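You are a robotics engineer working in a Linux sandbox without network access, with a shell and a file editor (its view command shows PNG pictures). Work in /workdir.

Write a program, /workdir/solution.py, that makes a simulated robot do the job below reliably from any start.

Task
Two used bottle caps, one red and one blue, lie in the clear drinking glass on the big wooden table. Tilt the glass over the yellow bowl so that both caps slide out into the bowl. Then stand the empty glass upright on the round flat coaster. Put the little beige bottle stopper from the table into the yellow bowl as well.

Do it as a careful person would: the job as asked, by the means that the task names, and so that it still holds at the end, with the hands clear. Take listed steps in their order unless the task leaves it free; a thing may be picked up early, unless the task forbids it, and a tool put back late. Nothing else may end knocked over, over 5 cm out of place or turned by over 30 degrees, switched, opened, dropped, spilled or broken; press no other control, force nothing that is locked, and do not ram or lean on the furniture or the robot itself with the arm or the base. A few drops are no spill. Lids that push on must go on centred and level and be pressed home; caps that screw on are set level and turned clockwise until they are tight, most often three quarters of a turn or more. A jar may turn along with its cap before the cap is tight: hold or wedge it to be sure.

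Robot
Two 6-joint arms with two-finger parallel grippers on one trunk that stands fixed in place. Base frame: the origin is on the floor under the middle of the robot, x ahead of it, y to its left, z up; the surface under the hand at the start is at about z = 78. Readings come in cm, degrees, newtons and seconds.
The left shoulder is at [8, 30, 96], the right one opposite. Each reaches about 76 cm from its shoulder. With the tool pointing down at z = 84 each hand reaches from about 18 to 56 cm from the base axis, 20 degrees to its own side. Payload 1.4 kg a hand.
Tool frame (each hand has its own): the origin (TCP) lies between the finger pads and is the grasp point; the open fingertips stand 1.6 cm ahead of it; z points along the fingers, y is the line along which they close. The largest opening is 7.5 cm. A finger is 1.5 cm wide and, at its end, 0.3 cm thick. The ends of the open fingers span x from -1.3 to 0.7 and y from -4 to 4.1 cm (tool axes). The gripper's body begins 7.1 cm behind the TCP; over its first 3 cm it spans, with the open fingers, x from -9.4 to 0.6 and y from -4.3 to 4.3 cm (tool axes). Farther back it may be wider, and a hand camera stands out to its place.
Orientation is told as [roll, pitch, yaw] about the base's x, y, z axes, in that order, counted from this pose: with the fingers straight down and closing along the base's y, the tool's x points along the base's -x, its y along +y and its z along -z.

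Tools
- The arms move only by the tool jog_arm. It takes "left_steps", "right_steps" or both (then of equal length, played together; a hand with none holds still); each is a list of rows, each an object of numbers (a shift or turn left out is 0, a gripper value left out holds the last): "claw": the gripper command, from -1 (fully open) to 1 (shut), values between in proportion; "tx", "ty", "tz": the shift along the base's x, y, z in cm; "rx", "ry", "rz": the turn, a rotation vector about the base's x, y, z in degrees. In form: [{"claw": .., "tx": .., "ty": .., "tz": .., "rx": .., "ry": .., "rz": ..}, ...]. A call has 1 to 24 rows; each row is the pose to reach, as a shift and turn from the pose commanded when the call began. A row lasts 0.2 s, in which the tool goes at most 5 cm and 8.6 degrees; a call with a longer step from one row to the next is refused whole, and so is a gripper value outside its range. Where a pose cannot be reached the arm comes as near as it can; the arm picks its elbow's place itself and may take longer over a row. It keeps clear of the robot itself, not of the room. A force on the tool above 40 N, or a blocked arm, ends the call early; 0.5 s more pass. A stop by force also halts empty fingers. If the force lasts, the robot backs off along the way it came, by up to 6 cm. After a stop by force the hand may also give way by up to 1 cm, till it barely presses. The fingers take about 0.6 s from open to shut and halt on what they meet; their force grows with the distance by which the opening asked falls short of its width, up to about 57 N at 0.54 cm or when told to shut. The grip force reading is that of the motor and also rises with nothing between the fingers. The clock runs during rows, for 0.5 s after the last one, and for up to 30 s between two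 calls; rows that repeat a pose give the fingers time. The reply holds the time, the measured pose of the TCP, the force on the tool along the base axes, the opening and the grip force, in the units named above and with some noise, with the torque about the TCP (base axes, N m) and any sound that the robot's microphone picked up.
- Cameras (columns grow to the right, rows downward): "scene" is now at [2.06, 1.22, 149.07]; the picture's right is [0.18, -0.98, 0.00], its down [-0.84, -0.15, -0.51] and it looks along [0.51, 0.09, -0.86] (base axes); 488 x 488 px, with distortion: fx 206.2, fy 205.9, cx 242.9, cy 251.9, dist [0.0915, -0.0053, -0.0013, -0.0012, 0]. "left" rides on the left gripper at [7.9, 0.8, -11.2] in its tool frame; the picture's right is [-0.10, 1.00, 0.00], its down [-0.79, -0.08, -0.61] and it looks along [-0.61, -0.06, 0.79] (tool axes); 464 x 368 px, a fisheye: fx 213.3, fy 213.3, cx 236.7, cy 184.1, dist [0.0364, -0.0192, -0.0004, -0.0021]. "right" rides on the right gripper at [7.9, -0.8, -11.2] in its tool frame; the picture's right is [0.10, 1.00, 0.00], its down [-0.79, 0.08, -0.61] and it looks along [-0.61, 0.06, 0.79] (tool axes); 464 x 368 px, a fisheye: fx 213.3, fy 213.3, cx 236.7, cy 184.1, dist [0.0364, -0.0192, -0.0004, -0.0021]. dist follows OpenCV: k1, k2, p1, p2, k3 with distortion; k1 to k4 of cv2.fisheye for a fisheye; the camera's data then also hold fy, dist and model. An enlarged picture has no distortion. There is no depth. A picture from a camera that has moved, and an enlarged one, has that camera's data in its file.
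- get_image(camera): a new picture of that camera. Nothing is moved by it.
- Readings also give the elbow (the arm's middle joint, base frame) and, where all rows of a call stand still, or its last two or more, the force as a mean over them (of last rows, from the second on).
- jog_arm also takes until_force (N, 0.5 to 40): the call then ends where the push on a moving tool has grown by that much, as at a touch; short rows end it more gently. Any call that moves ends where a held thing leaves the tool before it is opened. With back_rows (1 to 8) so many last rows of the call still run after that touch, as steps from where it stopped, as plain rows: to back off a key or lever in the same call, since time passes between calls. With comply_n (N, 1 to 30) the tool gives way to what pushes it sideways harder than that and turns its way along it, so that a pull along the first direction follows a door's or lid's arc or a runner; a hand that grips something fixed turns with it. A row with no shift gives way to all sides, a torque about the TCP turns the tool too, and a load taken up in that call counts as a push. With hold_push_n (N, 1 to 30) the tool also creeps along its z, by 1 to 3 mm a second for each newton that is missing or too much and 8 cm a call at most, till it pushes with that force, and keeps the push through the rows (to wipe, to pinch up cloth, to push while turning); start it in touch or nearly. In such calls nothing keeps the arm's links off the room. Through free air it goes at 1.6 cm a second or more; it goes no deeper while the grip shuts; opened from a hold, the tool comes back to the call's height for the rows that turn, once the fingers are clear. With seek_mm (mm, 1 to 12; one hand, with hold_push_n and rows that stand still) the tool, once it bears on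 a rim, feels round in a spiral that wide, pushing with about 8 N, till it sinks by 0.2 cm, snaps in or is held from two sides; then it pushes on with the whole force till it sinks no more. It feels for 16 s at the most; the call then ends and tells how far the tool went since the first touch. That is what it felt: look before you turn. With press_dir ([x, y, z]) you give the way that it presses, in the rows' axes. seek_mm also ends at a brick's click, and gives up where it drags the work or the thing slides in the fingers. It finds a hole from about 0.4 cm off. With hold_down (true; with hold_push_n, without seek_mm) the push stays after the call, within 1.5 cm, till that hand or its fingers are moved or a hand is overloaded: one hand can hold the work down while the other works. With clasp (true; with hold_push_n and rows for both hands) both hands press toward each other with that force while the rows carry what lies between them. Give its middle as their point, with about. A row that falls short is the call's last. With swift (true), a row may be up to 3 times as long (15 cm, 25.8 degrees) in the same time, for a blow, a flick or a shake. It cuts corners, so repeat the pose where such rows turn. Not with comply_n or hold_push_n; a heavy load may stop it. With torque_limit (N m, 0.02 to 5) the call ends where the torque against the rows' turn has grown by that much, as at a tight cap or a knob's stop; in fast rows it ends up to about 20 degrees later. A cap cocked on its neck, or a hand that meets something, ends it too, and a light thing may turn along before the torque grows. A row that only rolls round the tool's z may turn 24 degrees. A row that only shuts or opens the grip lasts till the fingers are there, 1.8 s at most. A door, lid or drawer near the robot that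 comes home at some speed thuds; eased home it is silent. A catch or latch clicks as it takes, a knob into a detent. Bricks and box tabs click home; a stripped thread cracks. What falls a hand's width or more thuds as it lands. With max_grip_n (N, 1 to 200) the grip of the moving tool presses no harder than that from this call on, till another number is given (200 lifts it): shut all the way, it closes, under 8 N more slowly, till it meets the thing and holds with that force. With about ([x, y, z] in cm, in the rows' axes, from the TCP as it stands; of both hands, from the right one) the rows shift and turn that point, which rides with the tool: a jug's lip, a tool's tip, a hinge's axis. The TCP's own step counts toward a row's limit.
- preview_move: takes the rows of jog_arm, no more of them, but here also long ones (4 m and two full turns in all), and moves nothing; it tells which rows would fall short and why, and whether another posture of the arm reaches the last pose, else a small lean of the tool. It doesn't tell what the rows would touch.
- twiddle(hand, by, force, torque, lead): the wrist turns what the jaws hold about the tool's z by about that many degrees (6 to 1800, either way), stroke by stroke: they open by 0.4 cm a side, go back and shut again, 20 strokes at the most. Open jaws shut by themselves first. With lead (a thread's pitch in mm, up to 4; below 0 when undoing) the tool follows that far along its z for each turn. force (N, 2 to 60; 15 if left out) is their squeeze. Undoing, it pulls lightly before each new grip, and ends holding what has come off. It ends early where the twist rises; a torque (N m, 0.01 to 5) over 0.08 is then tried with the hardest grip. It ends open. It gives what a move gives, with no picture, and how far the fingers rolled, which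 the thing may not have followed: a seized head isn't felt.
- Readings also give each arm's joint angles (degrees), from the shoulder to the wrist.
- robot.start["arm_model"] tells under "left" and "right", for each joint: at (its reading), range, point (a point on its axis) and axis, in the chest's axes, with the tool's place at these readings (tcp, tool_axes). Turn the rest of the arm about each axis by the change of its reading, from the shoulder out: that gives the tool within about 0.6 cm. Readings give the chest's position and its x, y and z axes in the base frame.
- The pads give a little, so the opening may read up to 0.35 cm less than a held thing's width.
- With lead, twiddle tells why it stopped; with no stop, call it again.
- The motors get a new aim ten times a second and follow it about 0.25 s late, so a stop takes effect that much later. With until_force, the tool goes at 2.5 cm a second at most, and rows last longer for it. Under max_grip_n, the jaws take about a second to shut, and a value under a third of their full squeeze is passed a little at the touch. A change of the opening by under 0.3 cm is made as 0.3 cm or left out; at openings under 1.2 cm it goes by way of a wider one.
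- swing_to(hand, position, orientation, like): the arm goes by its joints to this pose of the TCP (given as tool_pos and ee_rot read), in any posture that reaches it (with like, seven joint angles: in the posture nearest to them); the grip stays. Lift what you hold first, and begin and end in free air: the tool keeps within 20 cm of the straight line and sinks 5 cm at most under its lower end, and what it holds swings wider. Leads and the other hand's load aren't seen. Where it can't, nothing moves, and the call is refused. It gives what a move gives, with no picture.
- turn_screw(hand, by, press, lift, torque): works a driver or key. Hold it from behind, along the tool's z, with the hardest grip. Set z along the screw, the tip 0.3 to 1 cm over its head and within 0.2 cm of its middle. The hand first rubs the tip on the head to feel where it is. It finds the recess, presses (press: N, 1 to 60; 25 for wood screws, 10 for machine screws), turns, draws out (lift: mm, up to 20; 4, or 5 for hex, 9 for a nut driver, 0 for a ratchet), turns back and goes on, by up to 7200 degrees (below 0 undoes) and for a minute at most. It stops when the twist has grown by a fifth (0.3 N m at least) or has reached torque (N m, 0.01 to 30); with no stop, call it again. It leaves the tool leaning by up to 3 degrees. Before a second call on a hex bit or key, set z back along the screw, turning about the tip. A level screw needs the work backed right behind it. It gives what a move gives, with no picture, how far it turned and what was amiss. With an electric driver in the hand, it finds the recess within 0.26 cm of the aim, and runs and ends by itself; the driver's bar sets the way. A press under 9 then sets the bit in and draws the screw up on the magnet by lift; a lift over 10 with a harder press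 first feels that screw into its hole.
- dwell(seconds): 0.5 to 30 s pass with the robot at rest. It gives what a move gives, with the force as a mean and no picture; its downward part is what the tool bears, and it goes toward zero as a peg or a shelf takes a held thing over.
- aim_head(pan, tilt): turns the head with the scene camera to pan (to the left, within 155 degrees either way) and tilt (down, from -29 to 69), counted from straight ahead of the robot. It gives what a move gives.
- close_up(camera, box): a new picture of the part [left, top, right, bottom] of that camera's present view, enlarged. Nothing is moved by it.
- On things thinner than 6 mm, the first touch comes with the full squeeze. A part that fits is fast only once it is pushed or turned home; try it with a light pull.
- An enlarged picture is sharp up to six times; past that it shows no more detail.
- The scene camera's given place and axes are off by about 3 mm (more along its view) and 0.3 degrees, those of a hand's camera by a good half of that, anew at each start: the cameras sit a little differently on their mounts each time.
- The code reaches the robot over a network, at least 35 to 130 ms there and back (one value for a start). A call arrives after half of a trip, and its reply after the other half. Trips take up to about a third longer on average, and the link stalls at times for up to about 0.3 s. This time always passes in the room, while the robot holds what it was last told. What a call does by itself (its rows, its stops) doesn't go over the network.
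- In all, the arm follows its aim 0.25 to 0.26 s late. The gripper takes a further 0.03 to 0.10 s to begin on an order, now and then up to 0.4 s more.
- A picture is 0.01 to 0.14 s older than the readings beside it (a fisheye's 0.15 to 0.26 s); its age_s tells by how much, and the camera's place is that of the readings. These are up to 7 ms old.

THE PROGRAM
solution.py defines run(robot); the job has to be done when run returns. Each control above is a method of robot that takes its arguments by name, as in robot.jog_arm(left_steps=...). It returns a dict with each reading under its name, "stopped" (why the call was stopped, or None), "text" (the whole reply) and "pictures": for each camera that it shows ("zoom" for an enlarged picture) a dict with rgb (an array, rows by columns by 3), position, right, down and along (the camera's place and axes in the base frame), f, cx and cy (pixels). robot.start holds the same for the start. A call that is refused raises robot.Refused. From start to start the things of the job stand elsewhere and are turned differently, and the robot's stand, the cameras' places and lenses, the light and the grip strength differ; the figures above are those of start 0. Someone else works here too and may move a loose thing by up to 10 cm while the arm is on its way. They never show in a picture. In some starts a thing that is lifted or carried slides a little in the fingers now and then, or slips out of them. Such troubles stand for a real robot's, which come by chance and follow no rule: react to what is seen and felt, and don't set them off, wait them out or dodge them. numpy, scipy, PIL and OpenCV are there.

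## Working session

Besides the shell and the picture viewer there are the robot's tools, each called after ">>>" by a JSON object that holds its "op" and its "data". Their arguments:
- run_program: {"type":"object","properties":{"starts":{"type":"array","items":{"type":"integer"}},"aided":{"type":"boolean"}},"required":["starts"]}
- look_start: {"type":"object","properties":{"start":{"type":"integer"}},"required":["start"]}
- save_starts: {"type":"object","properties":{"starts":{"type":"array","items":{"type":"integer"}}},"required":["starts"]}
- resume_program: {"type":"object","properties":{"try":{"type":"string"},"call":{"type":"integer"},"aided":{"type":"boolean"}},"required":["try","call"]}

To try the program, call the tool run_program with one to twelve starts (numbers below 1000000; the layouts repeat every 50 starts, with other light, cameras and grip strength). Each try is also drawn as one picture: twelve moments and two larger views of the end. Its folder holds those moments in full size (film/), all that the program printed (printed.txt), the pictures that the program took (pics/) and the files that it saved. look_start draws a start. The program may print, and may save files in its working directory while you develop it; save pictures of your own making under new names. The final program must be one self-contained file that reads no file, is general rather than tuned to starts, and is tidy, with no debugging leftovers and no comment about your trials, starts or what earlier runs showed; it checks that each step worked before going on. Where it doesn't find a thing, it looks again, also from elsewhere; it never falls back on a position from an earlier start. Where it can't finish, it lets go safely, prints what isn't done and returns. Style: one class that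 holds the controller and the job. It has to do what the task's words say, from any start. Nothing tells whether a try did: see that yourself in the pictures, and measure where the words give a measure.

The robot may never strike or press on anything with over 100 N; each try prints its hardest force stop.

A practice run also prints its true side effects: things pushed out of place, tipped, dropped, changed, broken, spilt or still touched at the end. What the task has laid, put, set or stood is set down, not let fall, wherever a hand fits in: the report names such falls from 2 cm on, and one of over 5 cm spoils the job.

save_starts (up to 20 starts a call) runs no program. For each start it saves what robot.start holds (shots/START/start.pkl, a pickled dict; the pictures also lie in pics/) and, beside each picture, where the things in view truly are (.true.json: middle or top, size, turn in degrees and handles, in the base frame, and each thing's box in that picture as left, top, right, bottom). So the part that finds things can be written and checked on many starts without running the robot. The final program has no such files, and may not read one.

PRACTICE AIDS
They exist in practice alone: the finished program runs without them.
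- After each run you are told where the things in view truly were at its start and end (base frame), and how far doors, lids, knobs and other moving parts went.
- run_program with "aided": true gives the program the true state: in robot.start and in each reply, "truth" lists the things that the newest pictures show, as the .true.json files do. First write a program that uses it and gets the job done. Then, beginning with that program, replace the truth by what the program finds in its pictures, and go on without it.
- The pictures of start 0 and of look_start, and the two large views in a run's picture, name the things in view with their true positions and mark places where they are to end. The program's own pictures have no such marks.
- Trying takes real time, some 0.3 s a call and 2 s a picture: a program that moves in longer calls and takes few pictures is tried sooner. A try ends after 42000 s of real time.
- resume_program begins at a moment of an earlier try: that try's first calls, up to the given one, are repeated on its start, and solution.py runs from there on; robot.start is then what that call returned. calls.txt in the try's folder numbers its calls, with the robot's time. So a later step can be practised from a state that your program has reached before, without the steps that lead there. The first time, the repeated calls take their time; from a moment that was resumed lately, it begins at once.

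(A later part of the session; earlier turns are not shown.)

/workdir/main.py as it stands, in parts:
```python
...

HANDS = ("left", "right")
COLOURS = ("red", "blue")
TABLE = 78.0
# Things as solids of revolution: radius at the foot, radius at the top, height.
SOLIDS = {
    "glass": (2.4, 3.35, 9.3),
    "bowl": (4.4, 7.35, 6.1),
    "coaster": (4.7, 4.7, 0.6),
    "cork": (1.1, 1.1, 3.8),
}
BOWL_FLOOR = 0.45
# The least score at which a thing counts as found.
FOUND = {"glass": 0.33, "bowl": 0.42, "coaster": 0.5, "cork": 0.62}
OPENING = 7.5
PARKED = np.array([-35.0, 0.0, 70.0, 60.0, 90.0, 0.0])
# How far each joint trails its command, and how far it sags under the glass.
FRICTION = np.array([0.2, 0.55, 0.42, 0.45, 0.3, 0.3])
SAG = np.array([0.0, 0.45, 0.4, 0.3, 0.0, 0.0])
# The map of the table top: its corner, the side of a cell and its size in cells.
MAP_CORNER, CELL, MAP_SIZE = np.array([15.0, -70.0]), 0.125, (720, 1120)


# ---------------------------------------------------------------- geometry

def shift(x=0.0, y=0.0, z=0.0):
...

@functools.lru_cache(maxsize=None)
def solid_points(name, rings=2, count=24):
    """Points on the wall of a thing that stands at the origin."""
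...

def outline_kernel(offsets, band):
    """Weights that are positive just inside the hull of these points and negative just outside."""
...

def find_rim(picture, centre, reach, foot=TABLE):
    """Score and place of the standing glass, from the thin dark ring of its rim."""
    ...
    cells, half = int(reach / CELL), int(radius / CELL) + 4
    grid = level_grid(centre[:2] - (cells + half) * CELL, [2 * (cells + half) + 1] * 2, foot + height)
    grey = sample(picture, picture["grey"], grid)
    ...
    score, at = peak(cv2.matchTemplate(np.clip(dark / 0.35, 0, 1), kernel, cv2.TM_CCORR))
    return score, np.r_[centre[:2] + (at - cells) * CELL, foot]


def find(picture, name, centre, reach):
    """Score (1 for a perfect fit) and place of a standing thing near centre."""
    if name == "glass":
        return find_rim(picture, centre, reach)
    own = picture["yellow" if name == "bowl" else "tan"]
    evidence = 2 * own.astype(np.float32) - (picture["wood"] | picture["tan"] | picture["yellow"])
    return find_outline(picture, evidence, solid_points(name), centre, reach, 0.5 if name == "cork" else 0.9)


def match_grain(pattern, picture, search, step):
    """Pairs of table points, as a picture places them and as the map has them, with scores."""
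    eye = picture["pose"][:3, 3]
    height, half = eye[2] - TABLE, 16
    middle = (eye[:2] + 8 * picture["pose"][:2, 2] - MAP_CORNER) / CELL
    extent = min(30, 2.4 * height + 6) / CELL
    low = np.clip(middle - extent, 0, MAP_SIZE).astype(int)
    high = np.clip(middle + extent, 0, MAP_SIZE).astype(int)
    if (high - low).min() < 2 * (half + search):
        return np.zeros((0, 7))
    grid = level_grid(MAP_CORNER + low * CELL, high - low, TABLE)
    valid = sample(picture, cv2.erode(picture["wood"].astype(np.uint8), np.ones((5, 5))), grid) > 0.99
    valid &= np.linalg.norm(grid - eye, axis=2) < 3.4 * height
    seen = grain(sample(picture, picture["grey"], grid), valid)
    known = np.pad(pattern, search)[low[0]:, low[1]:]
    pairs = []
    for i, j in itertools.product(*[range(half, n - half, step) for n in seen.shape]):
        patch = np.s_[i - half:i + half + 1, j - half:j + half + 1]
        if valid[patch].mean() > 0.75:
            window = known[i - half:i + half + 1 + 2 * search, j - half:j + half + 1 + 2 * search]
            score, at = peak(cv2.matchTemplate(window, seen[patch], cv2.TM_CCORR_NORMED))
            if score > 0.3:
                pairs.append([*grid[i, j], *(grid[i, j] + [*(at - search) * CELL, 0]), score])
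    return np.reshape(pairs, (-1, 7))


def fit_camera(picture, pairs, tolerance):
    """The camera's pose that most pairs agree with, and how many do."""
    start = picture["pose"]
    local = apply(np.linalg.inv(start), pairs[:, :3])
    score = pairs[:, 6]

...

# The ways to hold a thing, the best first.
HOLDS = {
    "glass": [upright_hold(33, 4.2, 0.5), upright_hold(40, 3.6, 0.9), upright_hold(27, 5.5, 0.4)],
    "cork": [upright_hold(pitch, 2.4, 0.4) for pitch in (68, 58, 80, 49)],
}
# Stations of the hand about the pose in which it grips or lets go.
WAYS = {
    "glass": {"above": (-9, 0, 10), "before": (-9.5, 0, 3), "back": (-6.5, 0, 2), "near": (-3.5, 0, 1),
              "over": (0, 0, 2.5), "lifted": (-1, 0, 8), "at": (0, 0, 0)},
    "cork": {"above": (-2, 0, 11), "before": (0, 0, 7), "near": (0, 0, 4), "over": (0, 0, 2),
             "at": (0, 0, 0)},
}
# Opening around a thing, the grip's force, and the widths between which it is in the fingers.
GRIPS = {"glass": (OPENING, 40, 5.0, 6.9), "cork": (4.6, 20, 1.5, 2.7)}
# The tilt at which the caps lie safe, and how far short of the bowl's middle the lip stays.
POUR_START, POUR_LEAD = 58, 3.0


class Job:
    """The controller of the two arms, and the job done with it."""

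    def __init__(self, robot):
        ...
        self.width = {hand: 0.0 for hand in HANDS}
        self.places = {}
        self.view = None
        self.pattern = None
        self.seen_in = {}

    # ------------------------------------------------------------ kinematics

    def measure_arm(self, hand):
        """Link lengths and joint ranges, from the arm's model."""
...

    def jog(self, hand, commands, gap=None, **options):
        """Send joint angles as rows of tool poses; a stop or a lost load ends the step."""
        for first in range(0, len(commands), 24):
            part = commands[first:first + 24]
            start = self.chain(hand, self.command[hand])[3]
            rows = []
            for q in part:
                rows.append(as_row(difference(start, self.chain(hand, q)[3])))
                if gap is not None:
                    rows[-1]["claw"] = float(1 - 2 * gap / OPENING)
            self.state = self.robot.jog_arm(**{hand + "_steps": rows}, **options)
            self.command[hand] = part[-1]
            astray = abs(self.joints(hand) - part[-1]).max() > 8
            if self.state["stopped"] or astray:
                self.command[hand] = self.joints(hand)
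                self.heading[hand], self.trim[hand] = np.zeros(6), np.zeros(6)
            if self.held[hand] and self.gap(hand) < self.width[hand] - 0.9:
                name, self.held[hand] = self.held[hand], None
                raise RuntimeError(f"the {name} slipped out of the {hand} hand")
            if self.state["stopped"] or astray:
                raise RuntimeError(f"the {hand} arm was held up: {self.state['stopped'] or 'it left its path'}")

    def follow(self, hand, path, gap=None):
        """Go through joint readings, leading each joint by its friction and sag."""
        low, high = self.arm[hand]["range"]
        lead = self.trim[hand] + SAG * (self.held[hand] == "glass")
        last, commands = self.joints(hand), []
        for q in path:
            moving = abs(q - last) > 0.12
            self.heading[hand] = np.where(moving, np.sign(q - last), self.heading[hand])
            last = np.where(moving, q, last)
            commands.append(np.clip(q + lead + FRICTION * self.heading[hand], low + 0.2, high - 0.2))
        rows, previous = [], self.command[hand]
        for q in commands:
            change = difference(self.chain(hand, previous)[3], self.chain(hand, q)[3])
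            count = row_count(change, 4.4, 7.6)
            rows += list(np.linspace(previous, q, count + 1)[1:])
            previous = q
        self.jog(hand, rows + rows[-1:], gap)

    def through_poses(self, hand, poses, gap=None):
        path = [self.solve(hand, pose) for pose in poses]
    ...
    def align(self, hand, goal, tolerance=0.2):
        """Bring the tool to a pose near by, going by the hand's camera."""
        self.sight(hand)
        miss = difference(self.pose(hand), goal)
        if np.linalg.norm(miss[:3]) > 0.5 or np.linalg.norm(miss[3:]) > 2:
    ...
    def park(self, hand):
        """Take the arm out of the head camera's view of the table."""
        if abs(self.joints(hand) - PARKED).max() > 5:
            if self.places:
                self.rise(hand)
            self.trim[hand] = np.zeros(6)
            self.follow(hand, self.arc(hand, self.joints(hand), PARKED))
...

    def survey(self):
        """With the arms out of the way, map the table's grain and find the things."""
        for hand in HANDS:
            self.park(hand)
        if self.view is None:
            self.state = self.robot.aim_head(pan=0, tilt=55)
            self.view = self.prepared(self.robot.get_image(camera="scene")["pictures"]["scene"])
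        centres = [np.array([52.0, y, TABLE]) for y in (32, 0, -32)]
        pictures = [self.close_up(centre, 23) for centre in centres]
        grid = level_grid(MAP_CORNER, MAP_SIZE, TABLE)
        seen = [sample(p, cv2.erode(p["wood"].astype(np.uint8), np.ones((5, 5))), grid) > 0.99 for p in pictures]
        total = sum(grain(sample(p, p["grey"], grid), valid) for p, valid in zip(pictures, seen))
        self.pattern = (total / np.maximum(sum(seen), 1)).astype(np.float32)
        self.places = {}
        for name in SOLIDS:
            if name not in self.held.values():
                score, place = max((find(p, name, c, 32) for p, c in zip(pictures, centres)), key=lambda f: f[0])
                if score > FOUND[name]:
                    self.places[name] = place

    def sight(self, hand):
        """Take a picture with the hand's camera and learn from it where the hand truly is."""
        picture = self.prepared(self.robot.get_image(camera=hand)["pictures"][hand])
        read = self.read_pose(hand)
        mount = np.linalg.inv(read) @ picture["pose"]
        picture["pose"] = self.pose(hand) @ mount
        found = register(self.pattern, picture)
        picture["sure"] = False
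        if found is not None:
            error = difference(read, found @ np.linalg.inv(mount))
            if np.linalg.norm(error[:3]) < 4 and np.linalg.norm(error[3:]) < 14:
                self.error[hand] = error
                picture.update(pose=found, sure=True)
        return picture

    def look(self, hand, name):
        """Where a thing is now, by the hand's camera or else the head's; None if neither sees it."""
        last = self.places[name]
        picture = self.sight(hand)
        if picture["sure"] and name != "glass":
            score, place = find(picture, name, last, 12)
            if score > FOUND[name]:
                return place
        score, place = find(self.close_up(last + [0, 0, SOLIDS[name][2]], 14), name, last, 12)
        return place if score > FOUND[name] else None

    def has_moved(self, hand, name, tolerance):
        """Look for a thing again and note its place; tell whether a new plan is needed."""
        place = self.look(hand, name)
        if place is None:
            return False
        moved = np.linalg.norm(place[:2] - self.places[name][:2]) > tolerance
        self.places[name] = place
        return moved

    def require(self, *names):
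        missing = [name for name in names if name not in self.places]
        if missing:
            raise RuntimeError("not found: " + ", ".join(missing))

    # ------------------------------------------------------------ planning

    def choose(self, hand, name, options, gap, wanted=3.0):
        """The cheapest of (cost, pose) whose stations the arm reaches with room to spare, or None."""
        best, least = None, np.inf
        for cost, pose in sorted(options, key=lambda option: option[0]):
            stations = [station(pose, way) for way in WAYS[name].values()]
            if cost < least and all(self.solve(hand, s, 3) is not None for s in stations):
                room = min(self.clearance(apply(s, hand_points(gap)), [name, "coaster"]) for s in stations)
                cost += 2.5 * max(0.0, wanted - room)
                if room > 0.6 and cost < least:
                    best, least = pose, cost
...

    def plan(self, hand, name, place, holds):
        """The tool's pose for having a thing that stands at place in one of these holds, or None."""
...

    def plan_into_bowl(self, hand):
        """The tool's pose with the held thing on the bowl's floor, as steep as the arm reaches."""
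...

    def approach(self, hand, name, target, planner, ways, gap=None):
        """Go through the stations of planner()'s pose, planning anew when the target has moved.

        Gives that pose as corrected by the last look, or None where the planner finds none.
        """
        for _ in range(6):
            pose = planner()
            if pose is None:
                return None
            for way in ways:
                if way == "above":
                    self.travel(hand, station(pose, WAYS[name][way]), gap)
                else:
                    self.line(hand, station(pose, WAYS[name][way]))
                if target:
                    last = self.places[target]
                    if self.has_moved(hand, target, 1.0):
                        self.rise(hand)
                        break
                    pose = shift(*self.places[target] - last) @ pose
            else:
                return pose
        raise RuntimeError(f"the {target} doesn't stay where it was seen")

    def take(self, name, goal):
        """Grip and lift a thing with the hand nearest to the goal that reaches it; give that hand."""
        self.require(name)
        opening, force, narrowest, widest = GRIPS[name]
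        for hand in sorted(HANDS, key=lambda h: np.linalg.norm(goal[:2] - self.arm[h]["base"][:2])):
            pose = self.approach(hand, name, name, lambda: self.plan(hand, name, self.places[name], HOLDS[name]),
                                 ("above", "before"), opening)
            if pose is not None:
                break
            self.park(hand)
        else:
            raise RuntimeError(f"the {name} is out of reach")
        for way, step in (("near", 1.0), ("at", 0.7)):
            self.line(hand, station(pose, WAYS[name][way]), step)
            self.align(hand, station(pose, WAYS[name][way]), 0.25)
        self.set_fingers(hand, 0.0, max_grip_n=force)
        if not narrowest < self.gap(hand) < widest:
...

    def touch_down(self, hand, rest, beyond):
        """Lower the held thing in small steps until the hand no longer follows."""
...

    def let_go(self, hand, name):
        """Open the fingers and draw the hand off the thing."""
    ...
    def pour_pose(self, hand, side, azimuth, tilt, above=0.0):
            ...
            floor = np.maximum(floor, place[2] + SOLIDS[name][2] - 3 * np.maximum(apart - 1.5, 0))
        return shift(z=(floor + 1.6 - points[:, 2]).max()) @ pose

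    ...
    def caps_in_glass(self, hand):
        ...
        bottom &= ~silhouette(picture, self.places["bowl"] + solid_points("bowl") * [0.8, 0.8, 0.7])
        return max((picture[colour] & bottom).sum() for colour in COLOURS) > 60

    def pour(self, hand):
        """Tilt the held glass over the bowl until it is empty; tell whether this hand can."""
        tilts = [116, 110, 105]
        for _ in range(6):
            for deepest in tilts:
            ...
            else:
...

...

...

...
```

```bash
cd /workdir && cp main.py main_v2.py && cat > edit2.py <<'E'
s=open('main.py').read()
def rep(a,b,n=1):
    global s
    assert s.count(a)>=1,a
    s=s.replace(a,b)
def between(a,b,new):
    global s
    i=s.index(a); j=s.index(b,i) if b else len(s); s=s[:i]+new+s[j:]
between('HANDS = (','# The map of the table top','''HANDS = ("left", "right")
CAPS = ("red cap", "blue cap")
TABLE = 78.0
# Things as solids of revolution: radius at the foot, radius at the top, height.
SOLIDS = {
    "glass": (2.5, 3.35, 9.3),
    "bowl": (4.4, 7.35, 6.1),
    "coaster": (4.7, 4.7, 0.6),
    "cork": (1.1, 1.1, 3.8),
    **dict.fromkeys(CAPS, (1.55, 1.55, 0.6)),
}
BOWL_FLOOR = 0.45
# The colour class of each opaque thing.
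COLOUR = {"bowl": "yellow", "coaster": "tan", "cork": "tan", "red cap": "red", "blue cap": "blue"}
# The least score at which a thing counts as found.
FOUND = {"glass": 0.33, "bowl": 0.3, "coaster": 0.4, "cork": 0.55, **dict.fromkeys(CAPS, 0.45)}
OPENING = 7.5
PARKED = np.array([-35.0, 0.0, 70.0, 60.0, 90.0, 0.0])
# How far each joint trails its command; and, for each cm of the tool's lever about it,
# how much farther it trails and how far it sags under the glass.
FRICTION = np.array([0.2, 0.0, 0.2, 0.35, 0.2, 0.25])
DRAG = np.array([0.0, 0.015, 0.006, 0.004, 0.034, 0.0])
SAG = np.array([0.0, 0.009, 0.012, 0.063, 0.067, 0.0])
''')
rep('''@functools.lru_cache(maxsize=None)
def hand_points''','''def lying_points(name, direction):
    """Points on the wall of a cylinder that lies on the origin, with its axis in this direction."""
    radius, _, height = SOLIDS[name]
    return apply(shift(z=radius) @ turn("z", direction) @ turn("y", 90) @ shift(z=-height / 2), solid_points(name))


@functools.lru_cache(maxsize=None)
def hand_points''')
between('def outline_kernel','def find_rim','''def outline_kernels(offsets, band):
    """Two sets of weights: for a band just inside the hull of these points and one just outside."""
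    half = int((abs(offsets).max() + band) / CELL) + 2
    hull = cv2.convexHull((offsets[:, ::-1] / CELL * 4 + half * 4 + 1.5).round().astype(np.int32))
    body = cv2.fillConvexPoly(np.zeros((8 * half + 4,) * 2, np.uint8), hull, 1)
    depth = (cv2.distanceTransform(body, cv2.DIST_L2, 5)
             - cv2.distanceTransform(1 - body, cv2.DIST_L2, 5)) * CELL / 4
    bands = (depth > 0) & (depth < band), (depth <= 0) & (depth > -band)
    return [cv2.resize(np.float32(16 * b / b.sum()), (2 * half + 1,) * 2, interpolation=cv2.INTER_AREA)
            for b in bands]


def find_outline(picture, colour, points, centre, reach):
    """Score and place of the solid, given by points about its foot, that fits a colour's outline best."""
    evidence = 2 * np.float32(picture[colour]) - (
        picture[colour] | picture["wood"] | picture["tan"] | picture["yellow"])
    level = TABLE + points[:, 2].max() * 0.6
    place = np.r_[centre[:2], TABLE]
    for radius in (reach, 2.0):
        anchor = through(picture, place + [0, 0, level - TABLE], level)[:2]
        offsets = through(picture, place + points, level)[:, :2] - anchor
        if abs(offsets).max() > 25:
            return 0.0, place
        kernels = outline_kernels(offsets, 0.9 if abs(points[:, :2]).max() > 3 else 0.5)
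        cells = int(radius / CELL)
        margin = cells + len(kernels[0]) // 2
        seen = sample(picture, evidence, level_grid(anchor - margin * CELL, [2 * margin + 1] * 2, level))
        inside, outside = [cv2.matchTemplate(seen, kernel, cv2.TM_CCORR) for kernel in kernels]
        score, at = peak(np.minimum((inside - outside) / 2, np.minimum(inside, -outside) + 0.15))
        place = place + [*(at - cells) * CELL, 0]
    return score, place


''')
rep('def find_rim(picture, centre, reach, foot=TABLE):','def find_rim(picture, centre, reach):')
rep('[2 * (cells + half) + 1] * 2, foot + height)','[2 * (cells + half) + 1] * 2, TABLE + height)')
rep('(at - cells) * CELL, foot]','(at - cells) * CELL, TABLE]')
between('def find(picture','def match_grain','''def find(picture, name, centre, reach):
    """Score (1 for a perfect fit), place and direction of a thing; the direction is None unless it lies."""
    if name == "glass":
        return (*find_rim(picture, centre, reach), None)
    best = (*find_outline(picture, COLOUR[name], solid_points(name), centre, reach), None)
    if name == "cork":
        for direction in range(0, 180, 15):
            score, place = find_outline(picture, COLOUR[name], lying_points(name, direction), centre, reach)
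            if score - 0.03 > best[0]:
                best = (score - 0.03, place, direction)
    return best


def line_directions(grey):
    """For each pixel the direction of the edge or thin line there, as a vector of twice its angle."""
    def slope(sigma, dx, dy, scale):
        return cv2.Sobel(cv2.GaussianBlur(grey, (0, 0), sigma), cv2.CV_32F, dx, dy, scale=scale)

    x, y = slope(0.7, 1, 0, 0.125), slope(0.7, 0, 1, 0.125)
    xx, yy, xy = slope(0.9, 2, 0, 0.25), slope(0.9, 0, 2, 0.25), slope(0.9, 1, 1, 0.25)
    field = 0
    for parts, noise in (([y * y - x * x, -2 * x * y, x * x + y * y], 0.008),
                         ([yy * yy - xx * xx, -2 * xy * (xx + yy), xx * xx + yy * yy + 2 * xy * xy], 0.006)):
        tensor = cv2.GaussianBlur(np.dstack(parts), (0, 0), 0.7)
        field = field + tensor[..., :2] / (tensor[..., 2:] + noise ** 2) / 2
    return field


@functools.lru_cache(maxsize=None)
def glass_lines():
    """Short strokes on and beside the walls and rim of a glass seen along x, and their weights."""
    def wall(side, out, z):
        radius = np.interp(z, [0.5, 4.2, 9.3], [2.5, 2.93, 3.25]) + out
        return -0.15 * radius, side * radius, z

    def rim(up, angle):
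        return 3.27 * np.cos(angle), 3.27 * np.sin(angle), 9.4 + up

    strokes = [(wall(side, out, z), wall(side, out, z + 0.1), weight / 36)
               for side in (-1, 1) for z in np.linspace(0.6, 8.8, 12)
               for out, weight in ((-0.25, 0.5), (0.0, 0.5), (0.4, -1.0))]
    strokes += [(rim(up, angle), rim(up, angle + 0.03), weight / 48)
                for half in (0, np.pi) for angle in half + np.linspace(-1.1, 1.1, 8)
                for up, weight in ((-0.4, -0.5), (0.0, 1.0), (0.4, -0.5))]
    return np.array([stroke[:2] for stroke in strokes]), np.array([stroke[2] for stroke in strokes])


def glass_is_at(picture, place):
    """Whether a view from the side shows the glass's outline at place, and no better one around it."""
    strokes, weights = glass_lines()
    field, eye = line_directions(picture["grey"]), picture["pose"][:2, 3]
    distance = np.linalg.norm(place[:2] - eye)
    bearing = np.degrees(np.arctan2(*(place[:2] - eye)[::-1]))
    farther = np.arange(max(12.0 - distance, -10.0), 10.0, 0.6)
    ray = strokes + np.outer(distance + farther, [1, 0, 0])[:, None, None]
    best, there = 0.25, False
    for swing in np.arange(-32.0, 32.1, 0.5):
        pixels = project(picture, apply(shift(*eye, TABLE) @ turn("z", bearing + swing), ray)).astype(np.float32)
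        seen = cv2.remap(field, pixels[:, :, 0].copy(), None, cv2.INTER_LINEAR)
        angle = 2 * np.arctan2(*(pixels[:, :, 1] - pixels[:, :, 0]).T[::-1]).T
        scores = (seen[..., 0] * np.cos(angle) + seen[..., 1] * np.sin(angle)) @ weights
        if scores.max() > best:
            best = scores.max()
            there = abs(np.radians(swing)) * distance < 0.7 and abs(farther[scores.argmax()]) < 2.3
    return there


def area_within(picture, colour, mask, z):
    """The area in square cm of the largest solid patch of a colour within a mask, taken to lie at level z."""
    count, labels = cv2.connectedComponents(
        cv2.morphologyEx(np.uint8(picture[colour] & mask), cv2.MORPH_OPEN, np.ones((3, 3))))
    largest = max([(labels == k).sum() for k in range(1, count)] + [0])
    return largest * ((picture["pose"][2, 3] - z) / picture["f"]) ** 2


''')
between('# The ways to hold a thing','class Job:','''# The ways to hold a thing, the best first.
HOLDS = {
    "glass": [upright_hold(33, 4.2, 0.5), upright_hold(40, 3.6, 0.9), upright_hold(27, 5.5, 0.4)],
    "cork": [upright_hold(pitch, 2.4, 0.4) for pitch in (68, 58, 80, 49)],
    **dict.fromkeys(CAPS, [upright_hold(pitch, height, 1.4) for pitch, height in ((80, 0.4), (68, 0.5), (56, 0.6))]),
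}
LYING_HOLDS = [upright_hold(pitch, 1.1, 1.0) for pitch in (68, 58, 80, 50)]
# Stations of the hand about the pose in which it grips or lets go.
WAYS = {
    "glass": {"above": (-9, 0, 10), "before": (-9.5, 0, 3), "close": (-6, 0, 1.8), "near": (-3.5, 0, 1),
              "over": (0, 0, 2.5), "lifted": (-1, 0, 8), "at": (0, 0, 0)},
    **dict.fromkeys(("cork", *CAPS), {"above": (-2, 0, 11), "before": (0, 0, 7), "close": (0, 0, 4),
                                      "near": (0, 0, 2.5), "over": (0, 0, 2), "at": (0, 0, 0)}),
}
# Opening around a thing, the grip's force, and the widths between which it is in the fingers.
GRIPS = {"glass": (OPENING, 40, 5.0, 6.9), "cork": (5.2, 20, 1.5, 4.2), **dict.fromkeys(CAPS, (5.0, 10, 2.2, 3.6))}
# The tilt at which the caps lie safe, and how far short of the bowl's middle the lip stays.
POUR_START, POUR_LEAD = 58, 3.0


''')
between('        self.places = {}\n        self.view','    # ----','''        self.places = {}
        self.lying = {}
        self.in_bowl = set()
        self.emptied = False
        self.view = None
        self.pattern = None

''')
between('    def jog(self','    def through_poses','''    def jog(self, hand, commands, gap=None, **options):
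        """Send joint angles as rows of tool poses; a stop or a lost load ends the step."""
        for first in range(0, len(commands), 24):
            start = self.chain(hand, self.command[hand])[3]
            poses = [self.chain(hand, q)[3] for q in commands[first:first + 24]]
            claw = {} if gap is None else {"claw": float(1 - 2 * gap / OPENING)}
            rows = [dict(as_row(difference(start, pose)), **claw) for pose in poses]
            self.state = self.robot.jog_arm(**{hand + "_steps": rows}, **options)
            self.command[hand] = commands[first + len(rows) - 1]
            miss = difference(poses[-1], self.read_pose(hand))
            halted = self.state["stopped"] or np.linalg.norm(miss[:3]) > 5 or np.linalg.norm(miss[3:]) > 12
            if halted or "out of reach" in self.state["text"]:
                self.command[hand] = self.joints(hand)
                self.heading[hand], self.trim[hand] = np.zeros(6), np.zeros(6)
            if self.held[hand] and self.gap(hand) < self.width[hand] - 1.2:
                name, self.held[hand] = self.held[hand], None
                raise RuntimeError(f"the {name} slipped out of the {hand} hand")
            if halted:
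                raise RuntimeError(f"the {hand} arm was held up: {self.state['stopped'] or 'it left its path'}")

    def lead(self, hand, q):
        """By how much the command has to lead joint readings, for friction and sag."""
        height = self.chain(hand, q)[3][2, 3]
        levers = np.array([self.chain(hand, q + np.degrees(0.01) * e)[3][2, 3] - height for e in np.eye(6)]) / 0.01
        sag = SAG * levers * (self.held[hand] == "glass")
        return self.trim[hand] + sag + (FRICTION + DRAG * abs(levers)) * self.heading[hand]

    def follow(self, hand, path, gap=None):
        """Go through joint readings."""
        low, high = self.arm[hand]["range"]
        last, commands = self.joints(hand), [self.command[hand]]
        for q in path:
            moving = abs(q - last) > 0.12
            self.heading[hand] = np.where(moving, np.sign(q - last), self.heading[hand])
            last = np.where(moving, q, last)
            aim = np.clip(q + self.lead(hand, q), low + 0.2, high - 0.2)
            change = difference(self.chain(hand, commands[-1])[3], self.chain(hand, aim)[3])
            commands += list(np.linspace(commands[-1], aim, row_count(change, 4.4, 7.6) + 1)[1:])
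        self.jog(hand, commands[1:] + commands[-1:], gap)

''')
rep('''        """Bring the tool to a pose near by, going by the hand's camera."""
        self.sight(hand)
''','''        """Bring the tool to a pose near by, going by what the hand's camera last showed."""
''')
rep('''        if abs(self.joints(hand) - PARKED).max() > 5:
            if self.places:
                self.rise(hand)
''','''        if abs(self.joints(hand) - PARKED).max() > 5:
            self.rise(hand)
''')
between('    def survey(self','    def sight(self','''    def survey(self):
        """With the arms out of the way, map the table's grain and find the things."""
        for hand in HANDS:
            self.park(hand)
        if self.view is None:
            self.state = self.robot.aim_head(pan=0, tilt=55)
            self.view = self.prepared(self.robot.get_image(camera="scene")["pictures"]["scene"])
        centres = [np.array([52.0, y, TABLE]) for y in (32, 0, -32)]
        pictures = [self.close_up(centre, 23) for centre in centres]
        grid = level_grid(MAP_CORNER, MAP_SIZE, TABLE)
        seen = [sample(p, cv2.erode(p["wood"].astype(np.uint8), np.ones((5, 5))), grid) > 0.99 for p in pictures]
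        total = sum(grain(sample(p, p["grey"], grid), valid) for p, valid in zip(pictures, seen))
        self.pattern = (total / np.maximum(sum(seen), 1)).astype(np.float32)
        self.places, self.lying, self.in_bowl = {}, {}, set()
        self.take_stock(pictures, centres)
        if self.missing():
            self.search()

    def missing(self):
        """The things that are neither seen nor held."""
        known = {*self.places, *self.in_bowl, *self.held.values(), *(() if self.emptied else CAPS)}
        return [name for name in SOLIDS if name not in known]

    def take_stock(self, pictures, centres):
        """Note where these pictures show the missing things: on the table, in the bowl or in the glass."""
        for name in self.missing():
            if "bowl" in self.places and name in ("cork", *CAPS) and any(self.bowl_shows(p, name) for p in pictures):
                self.in_bowl.add(name)
                continue
            score, place, direction = max((find(p, name, c, 32) for p, c in zip(pictures, centres)),
                                          key=lambda found: found[0])
            if score < FOUND[name]:
                continue
            if name in CAPS and np.linalg.norm(place - self.places.get("glass", np.inf)) < 3.0:
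                self.emptied = False
            else:
                self.places[name], self.lying[name] = place, direction

    def bowl_shows(self, picture, name):
        """Whether a patch of the thing's colour lies within the bowl's rim and over its floor."""
        foot, top = np.split(solid_points("bowl"), 2)
        mask = silhouette(picture, self.places["bowl"] + top * [0.93, 0.93, 1])
        mask &= silhouette(picture, self.places["bowl"] + np.vstack([foot, foot + [0, 0, 3]]) * [1.1, 1.1, 1])
        return area_within(picture, COLOUR[name], mask, TABLE) > (1.5 if name == "cork" else 0.3)

    def search(self):
        """Look for missing things from above, with the hands' cameras."""
        for hand in HANDS:
            for azimuth in (0, -25, -50, 20):
                if self.missing() and not self.held[hand]:
                    frame = shift(*self.arm[hand]["base"]) @ turn("z", azimuth * self.arm[hand]["side"])
                    self.travel(hand, frame @ shift(42, 0, 2) @ turn("y", 170), OPENING)
                    picture = self.sight(hand)
                    if picture["sure"]:
                        self.take_stock([picture], [apply(frame, [48, 0, 0])])
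            self.park(hand)

''')
between('    def look(self','    def require','''    def look(self, hand, name):
        """The place and direction of a thing now, by the hand's camera or the head's; or None."""
        last = self.places[name]
        picture = self.sight(hand)
        if picture["sure"] and name != "glass":
            score, *found = find(picture, name, last, 12)
            if score > FOUND[name]:
                return found
        score, *found = find(self.close_up(last + [0, 0, SOLIDS[name][2] / 2], 14), name, last, 12)
        if score > FOUND[name]:
            return found
        return (last, None) if name == "glass" and glass_is_at(picture, last) else None

    def follow_up(self, hand, name, way, hidden):
        """Look for a thing from a station and note its place; tell whether a new plan is needed.

        `hidden` gathers the stations from which it can't be seen though it has not moved.
        """
        last, lay = self.places[name], self.lying[name]
        found = self.look(hand, name)
        if found is None and way not in hidden:
            self.survey()
            self.require(name)
            if np.linalg.norm(self.places[name] - last) < 1.0:
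                hidden.add(way)
            return True
        if found is not None:
            self.places[name], self.lying[name] = found
        lies = self.lying[name]
        turned = lay != lies and (None in (lay, lies) or abs((lies - lay + 45) % 90 - 45) > 20)
        if turned or np.linalg.norm(self.places[name] - last) > 1.2:
            self.rise(hand)
            return True
        return False

''')
between('    def plan(self','    def plan_into_bowl','''    def plan(self, hand, name, place, holds, direction=None):
        """The tool's pose for having a thing at place in one of these holds, or None.

        A thing that lies in a direction is taken across or along it.
        """
        frames = self.swings(hand, place)
        if direction is not None:
            frames = [(cost, frame) for cost, frame in frames if abs((facing(frame) - direction + 45) % 90 - 45) < 7]
        options = [(cost + 1.2 * rank, frame @ np.linalg.inv(hold))
                   for cost, frame in frames for rank, hold in enumerate(holds)]
        return self.choose(hand, name, options, GRIPS[name][0])

    def plan_grip(self, hand, name):
        direction = self.lying[name]
        return self.plan(hand, name, self.places[name], HOLDS[name] if direction is None else LYING_HOLDS, direction)

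''')
between('    def approach(self','    def touch_down','''    def approach(self, hand, name, target, planner, ways, gap=None):
        """Go through the stations of planner()'s pose, planning anew when the target has moved.

        Gives that pose as corrected by the last look, or None where the planner finds none.
        """
        hidden = set()
        for _ in range(8):
            pose = planner()
            if pose is None:
                return None
            for way in ways:
                if way == "above":
                    self.travel(hand, station(pose, WAYS[name][way]), gap)
                else:
                    self.line(hand, station(pose, WAYS[name][way]))
                if target is None:
                    self.sight(hand)
                    continue
                last = self.places[target]
                if self.follow_up(hand, target, way, hidden):
                    break
                pose = shift(*self.places[target] - last) @ pose
            else:
                return pose
        raise RuntimeError(f"the {target} doesn't stay where it was seen")

    def take(self, name, goal):
        """Grip and lift a thing with the hand nearest to the goal that reaches it; give that hand."""
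        self.require(name, goal)
        opening, force, narrowest, widest = GRIPS[name]
        for hand in sorted(HANDS, key=lambda h: np.linalg.norm(self.places[goal] - self.arm[h]["base"])):
            pose = self.approach(hand, name, name, lambda: self.plan_grip(hand, name),
                                 ("above", "before", "close"), opening)
            if pose is not None:
                break
            self.park(hand)
        else:
            raise RuntimeError(f"the {name} is out of reach")
        self.line(hand, station(pose, WAYS[name]["near"]), 1.0)
        self.settle(hand, station(pose, WAYS[name]["near"]), 0.3)
        self.line(hand, pose, 0.7)
        self.sight(hand)
        self.align(hand, pose, 0.25)
        self.set_fingers(hand, 0.0, max_grip_n=force)
        if not narrowest < self.gap(hand) < widest:
            self.let_go(hand, name, opening)
            raise RuntimeError(f"the {hand} hand missed the {name}")
        self.hold[hand] = np.linalg.inv(self.pose(hand)) @ shift(*self.places.pop(name)) @ turn("z", facing(pose))
        self.hold[hand][1, 3] = 0.0
        self.held[hand], self.width[hand] = name, self.gap(hand)
        self.rise(hand)
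        return hand

    def put(self, hand, target, planner):
        """Set the held thing down with the tool at planner()'s pose; tell whether there was one."""
        name = self.held[hand]
        pose = self.approach(hand, name, target, planner, ("above", "over"))
        if pose is None:
            return False
        self.align(hand, station(pose, WAYS[name]["over"]), 0.3)
        self.touch_down(hand, pose, 0.3 if target == "bowl" else 2.5)
        if target != "bowl":
            self.places[name] = (pose @ self.hold[hand])[:3, 3]
        self.let_go(hand, name, OPENING if name == "glass" else self.width[hand] + 1.5)
        return True

''')
between('    def let_go(self','    # -----','''    def let_go(self, hand, name, opening):
        """Open the fingers and draw the hand off the thing."""
        self.held[hand] = None
        self.set_fingers(hand, opening)
        self.line(hand, station(self.pose(hand), WAYS[name]["before"]), 1.0)
        self.rise(hand)

    def set_aside(self, hand):
        """Stand the held thing on the table, if possible where the other hand can take it too."""
        name, other = self.held[hand], HANDS[1 - HANDS.index(hand)]
        for shared, spot in itertools.product((True, False), self.free_spots(name)):
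            if shared and self.plan(other, name, spot, HOLDS[name][:1]) is None:
                continue
            if self.put(hand, None, lambda: self.plan(hand, name, spot, [self.hold[hand]])):
                return
        raise RuntimeError(f"no room to stand the {name} on the table")

''')
rep('(floor + 1.6 - points','(floor + 1.7 - points')
rep('''max((picture[colour] & bottom).sum() for colour in COLOURS) > 60''','''max((picture[COLOUR[cap]] & bottom).sum() for cap in CAPS) > 60''')
between('    def pour(self',None,'''    def pour(self, hand):
        """Tilt the held glass over the bowl until it is empty; tell whether this hand can."""
        tilts, hidden = [116, 110, 105], set()
        for _ in range(8):
            for deepest in tilts:
                choice = self.plan_pour(hand, deepest)
                if choice:
                    break
            else:
                return False
            self.travel(hand, self.pour_pose(hand, *choice, POUR_START, 7.5))
            if self.follow_up(hand, "bowl", "above", hidden):
                continue
            self.line(hand, shift(z=0.8) @ self.pour_pose(hand, *choice, 72), 1.0)
            if self.follow_up(hand, "bowl", "over", hidden):
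                continue
            self.align(hand, self.pour_pose(hand, *choice, 72), 0.5)
            path = [self.pour_pose(hand, *choice, tilt) for tilt in np.arange(74, deepest + 1, 1.5)]
            self.through_poses(hand, path)
            self.state = self.robot.dwell(seconds=1.0)
            self.through_poses(hand, [shift(z=0.8) @ pose for pose in path[::-2]])
            self.line(hand, self.pour_pose(hand, *choice, POUR_START, 7.5))
            if not self.caps_in_glass(hand):
                return True
            tilts = [min(deepest + 14, 140), deepest + 7, deepest]
        raise RuntimeError("the glass is not emptied over the bowl")

    # ------------------------------------------------------------ the job

    def empty_glass(self):
        hand = self.take("glass", "bowl")
        self.emptied = self.pour(hand)
        if self.emptied:
            self.stand_glass(hand)
        else:
            self.set_aside(hand)

    def stand_glass(self, hand=None):
        def planner():
            top = self.places["coaster"] + [0, 0, SOLIDS["coaster"][2]]
            return self.plan(hand, "glass", top, [self.hold[hand]])

        self.require("coaster")
        hand = hand or self.take("glass", "coaster")
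        if not self.put(hand, "coaster", planner):
            self.set_aside(hand)

    def put_into_bowl(self, name):
        hand = self.take(name, "bowl")
        if not self.put(hand, "bowl", lambda: self.plan_into_bowl(hand)):
            self.set_aside(hand)

    def glass_on_coaster(self):
        """Whether the rim is where it would be with the glass in the coaster's middle; notes its place if near."""
        if not {"glass", "coaster"} <= set(self.places):
            return False
        rim = self.places["glass"] + [0, 0, SOLIDS["glass"][2]]
        foot = through(self.view, rim, rim[2] + SOLIDS["coaster"][2]) - [0, 0, SOLIDS["glass"][2]]
        off = np.linalg.norm(foot[:2] - self.places["coaster"][:2])
        if off < SOLIDS["coaster"][0]:
            self.places["glass"] = foot
        return off < 1.5

    def open_steps(self):
        """What the last survey shows as not done, in order: what is amiss, and the step that mends it."""
        steps = []
        if not self.emptied:
            steps.append(("the caps are not poured out", self.empty_glass))
        if not self.glass_on_coaster():
            steps.append(("the glass does not stand on the coaster", self.stand_glass))
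        for name in [cap for cap in CAPS if cap in self.places] + ["cork"]:
            if name not in self.in_bowl:
                steps.append((f"the {name} is not in the bowl", functools.partial(self.put_into_bowl, name)))
        return steps

    def free_hands(self):
        """After a mishap: set down what is still held, and open the fingers clear of the things."""
        for hand in HANDS:
            self.rise(hand)
            if self.held[hand]:
                self.set_aside(hand)
            elif self.gap(hand) < OPENING - 0.5:
                self.set_fingers(hand, OPENING)

    def attempt(self, step):
        """Do a step and tell whether it ran through."""
        try:
            step()
            return True
        except (RuntimeError, self.robot.Refused) as mishap:
            print(f"Mishap: {mishap}")
            return False

    def run(self):
        steps = []
        for rounds_left in range(12, -1, -1):
            if not self.attempt(self.survey):
                self.attempt(self.free_hands)
                continue
            steps = self.open_steps()
            if not steps or not rounds_left:
                break
            if not self.attempt(steps[0][1]):
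                self.attempt(self.free_hands)
        for amiss, _ in steps:
            print(f"Not done: {amiss}.")
        for cap in CAPS:
            if self.emptied and cap not in self.in_bowl and cap not in self.places:
                print(f"Not confirmed: the {cap} is not seen in the bowl.")
        if not steps:
            print("The glass stands empty on the coaster, and the cork is in the bowl.")


def run(robot):
    Job(robot).run()
''')
open('main.py','w').write(s)
E
python edit2.py && cat > t23.py <<'E'
import pickle,time
from main import *
D=[x for x in pickle.load(open('gd.pkl','rb')) if x['held'] is None]
t=time.time(); ok=[];bad=[]
rng=np.random.default_rng(0)
for x in D:
    p=x['pic']; p.update(layers(p)); eye=p['pose'][:3,3]; d=np.hypot(*(x['true']-eye)[:2])
    if d<15.5: continue
    if not glass_is_at(p,x['true']): print('miss',x['run'],x['k'],round(d))
    for i in range(3):
        a=rng.uniform(0,7); r=rng.uniform(3,10); w=x['true']+[r*np.cos(a),r*np.sin(a),0]
        if np.hypot(*(w-eye)[:2])>15: bad.append(glass_is_at(p,w))
    ok.append(1)
print(len(ok),'false accepts',sum(bad),len(bad),(time.time()-t)/(len(ok)+len(bad)))
E
python t23.py
```

```text
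70 false accepts 0 193 0.1687475601529894
```

```bash
cd /workdir && cat > t24.py <<'E'
import sys,pickle,types,glob,time
from main import *
np.set_printoptions(linewidth=220,suppress=True,precision=2)
R={}
def add(k,v,tag): R.setdefault(k,[]).append((v,tag))
for d in sorted(sum([glob.glob(f'runs/{a}_*') for a in sys.argv[1:]],[])):
    log=pickle.load(open(d+'/log.pkl','rb')); J=Job(types.SimpleNamespace(start=log[0][1])); tr=open(d+'/trace.txt').read().split('\n'); tag=d.split('start')[-1]
    ends=[int(l.split()[0]) for l in tr if ' survey ->' in l]
    for e in [ends[0],ends[-1]] if len(ends)<3 else [ends[0],ends[-2],ends[-1]]:
        if log[e][0]!='close_up': continue
        pics=[J.prepared(log[k][1]['pictures']['zoom']) for k in range(e-2,e+1)]; cs=[np.array([52.,y,78]) for y in(32,0,-32)]; J.places={}
        for name in SOLIDS:
            f=sorted([find(p,name,c,32) for p,c in zip(pics,cs)],key=lambda f:-f[0]); 
            if name=='bowl': J.places['bowl']=f[0][1]
            inb=name in('cork',*CAPS) and any(J.bowl_shows(p,name) for p in pics)
            if name in('cork',*CAPS):
                foot, top = np.split(solid_points("bowl"), 2); ar=[]
                for p in pics:
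                    m=silhouette(p,J.places["bowl"]+top*[0.93,0.93,1])&silhouette(p,J.places["bowl"]+np.vstack([foot,foot+[0,0,3]])*[1.1,1.1,1]); ar.append(area_within(p,COLOUR[name],m,TABLE))
                add((name,'area','first' if e==ends[0] else 'last' if e==ends[-1] else 'mid'),max(ar),tag)
            if not inb: add((name,'best','first' if e==ends[0] else 'later'),f[0][0],f'{tag}/{f[0][2]}')
            o=[x[0] for x in f if np.linalg.norm(x[1]-f[0][1])>3]
            if o: add((name,'other',''),o[0],tag)
    for l in tr:
        w=l.split()
        if len(w)>3 and w[1]=='look' and w[3]!='glass':
            k=int(w[0]); h=w[2]; name=w[3]
            while log[k][0]!=h: k-=1
            n,r,st=log[k]; J.state=st; J.error=log[k+1][1]['job']['error']; p=J.prepared(r['pictures'][h]); p['pose']=J.pose(h)@np.linalg.inv(J.read_pose(h))@p['pose']
            last=r['job']['places'][name]; s,pl,di=find(p,name,last,12); key=(name,'hand',r['job']['held'][h])
            add(key,s,f'{tag}:{k}/{di}'); add(key+('err',),np.linalg.norm(pl-last),f'{tag}:{k}')
for k,v in sorted(R.items(),key=str):
    v.sort(); print(k,len(v),' '.join(f'{a:.2f}({b})' for a,b in v[:3]),'..',f'{v[len(v)//2][0]:.2f}','..',' '.join(f'{a:.2f}({b})' for a,b in v[-3:]), 'LYING',[b for a,b in v if '/' in b and 'None' not in b] if k[0]=='cork' else '')
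E
time python t24.py 009
```

```text
('blue cap', 'area', 'first') 12 0.00(10) 0.00(11) 0.00(12) .. 0.00 .. 0.00(7) 0.00(8) 0.00(9) LYING 
('blue cap', 'area', 'last') 12 0.00(9) 0.22(7) 0.48(5) .. 1.96 .. 2.17(13) 2.24(10) 2.77(3) LYING 
('blue cap', 'area', 'mid') 12 0.76(12) 1.03(5) 1.78(7) .. 2.16 .. 2.38(4) 2.78(3) 2.87(9) LYING 
('blue cap', 'best', 'first') 12 0.35(7/None) 0.40(14/None) 0.40(9/None) .. 0.42 .. 0.43(11/None) 0.48(8/None) 0.51(13/None) LYING 
('blue cap', 'best', 'later') 2 0.14(7/None) 0.15(9/None) .. 0.15 .. 0.14(7/None) 0.15(9/None) LYING 
('blue cap', 'other', '') 36 0.13(10) 0.13(10) 0.14(7) .. 0.14 .. 0.14(3) 0.15(13) 0.15(13) LYING 
('bowl', 'best', 'first') 12 0.51(10/None) 0.53(4/None) 0.60(5/None) .. 0.67 .. 0.72(13/None) 0.72(3/None) 0.73(8/None) LYING 
('bowl', 'best', 'later') 24 0.53(4/None) 0.54(4/None) 0.54(10/None) .. 0.68 .. 0.72(13/None) 0.73(8/None) 0.73(8/None) LYING 
('bowl', 'hand', 'cork') 24 0.00(7:120/None) 0.50(10:85/None) 0.55(4:121/None) .. 0.65 .. 0.71(13:117/None) 0.72(3:88/None) 0.72(6:79/None) LYING 
('bowl', 'hand', 'cork', 'err') 24 0.00(7:120) 0.02(3:90) 0.02(9:133) .. 0.17 .. 0.38(4:119) 0.39(10:85) 0.43(10:83) LYING 
('bowl', 'hand', 'glass') 24 0.12(8:26/None) 0.14(4:27/None) 0.18(9:28/None) .. 0.29 .. 0.44(12:25/None) 0.47(6:22/None) 0.47(7:27/None) LYING 
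('bowl', 'hand', 'glass', 'err') 24 0.21(8:23) 0.24(6:22) 0.31(14:23) .. 0.80 .. 1.30(9:28) 1.61(3:25) 4.62(8:26) LYING 
('bowl', 'other', '') 36 0.11(8) 0.11(8) 0.11(9) .. 0.12 .. 0.13(6) 0.13(6) 0.13(6) LYING 
('coaster', 'best', 'first') 12 0.90(4/None) 0.91(10/None) 0.92(7/None) .. 0.93 .. 0.93(5/None) 0.93(3/None) 0.93(11/None) LYING 
('coaster', 'best', 'later') 24 0.67(8/None) 0.67(14/None) 0.67(14/None) .. 0.72 .. 0.76(4/None) 0.77(4/None) 0.93(11/None) LYING 
('coaster', 'hand', 'glass') 26 0.48(12:42/None) 0.66(11:91/None) 0.67(14:81/None) .. 0.86 .. 0.90(7:82/None) 0.91(11:89/None) 0.91(6:38/None) LYING 
('coaster', 'hand', 'glass', 'err') 26 0.01(5:79) 0.01(3:44) 0.02(6:40) .. 0.06 .. 0.14(5:77) 0.14(11:89) 0.14(14:79) LYING 
('coaster', 'other', '') 36 0.14(4) 0.14(8) 0.14(8) .. 0.16 .. 0.18(11) 0.18(5) 0.18(5) LYING 
('cork', 'area', 'first') 12 0.00(11) 0.00(12) 0.00(4) .. 0.69 .. 1.62(7) 1.87(3) 3.90(14) LYING []
('cork', 'area', 'last') 12 0.28(11) 2.74(12) 2.98(7) .. 3.41 .. 6.33(9) 6.45(13) 7.90(3) LYING []
('cork', 'area', 'mid') 12 0.00(4) 0.34(11) 0.74(9) .. 1.88 .. 2.69(10) 2.79(13) 3.41(14) LYING []
('cork', 'best', 'first') 9 0.77(8/None) 0.79(9/None) 0.82(5/None) .. 0.84 .. 0.85(13/None) 0.85(12/None) 0.87(6/None) LYING []
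('cork', 'best', 'later') 5 0.76(9/None) 0.82(11/None) 0.84(12/None) .. 0.84 .. 0.84(12/None) 0.85(11/None) 0.86(4/None) LYING []
('cork', 'hand', None) 26 0.69(10:70/None) 0.73(10:68/None) 0.75(8:113/None) .. 0.85 .. 0.89(6:71/None) 0.89(6:69/None) 0.89(4:111/None) LYING []
('cork', 'hand', None, 'err') 26 0.00(4:111) 0.01(13:108) 0.01(3:77) .. 0.02 .. 0.13(3:75) 0.21(10:70) 5.39(3:73) LYING []
('cork', 'other', '') 36 0.16(10) 0.18(6) 0.18(4) .. 0.36 .. 0.44(7) 0.45(8) 0.49(3) LYING []
('glass', 'best', 'first') 12 0.78(10/None) 0.81(11/None) 0.82(8/None) .. 0.85 .. 0.86(5/None) 0.87(9/None) 0.88(7/None) LYING 
('glass', 'best', 'later') 24 0.73(10/None) 0.73(11/None) 0.73(10/None) .. 0.79 .. 0.86(14/None) 0.89(12/None) 0.89(12/None) LYING 
('glass', 'other', '') 36 0.12(3) 0.12(8) 0.12(7) .. 0.14 .. 0.19(10) 0.19(7) 0.19(14) LYING 
('red cap', 'area', 'first') 12 0.00(10) 0.00(11) 0.00(12) .. 0.00 .. 0.00(7) 0.00(8) 0.00(9) LYING 
('red cap', 'area', 'last') 12 0.98(8) 1.14(7) 1.29(12) .. 2.29 .. 2.49(4) 2.64(3) 3.23(10) LYING 
('red cap', 'area', 'mid') 12 1.15(7) 1.30(5) 2.31(11) .. 2.51 .. 2.68(3) 3.14(12) 3.21(10) LYING 
('red cap', 'best', 'first') 12 0.14(6/None) 0.16(10/None) 0.20(5/None) .. 0.25 .. 0.31(7/None) 0.32(13/None) 0.34(8/None) LYING 
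('red cap', 'other', '') 36 0.13(10) 0.13(10) 0.14(7) .. 0.14 .. 0.14(3) 0.14(4) 0.14(3) LYING 
real	1m6.162s
user	1m4.510s
sys	0m3.622s
```

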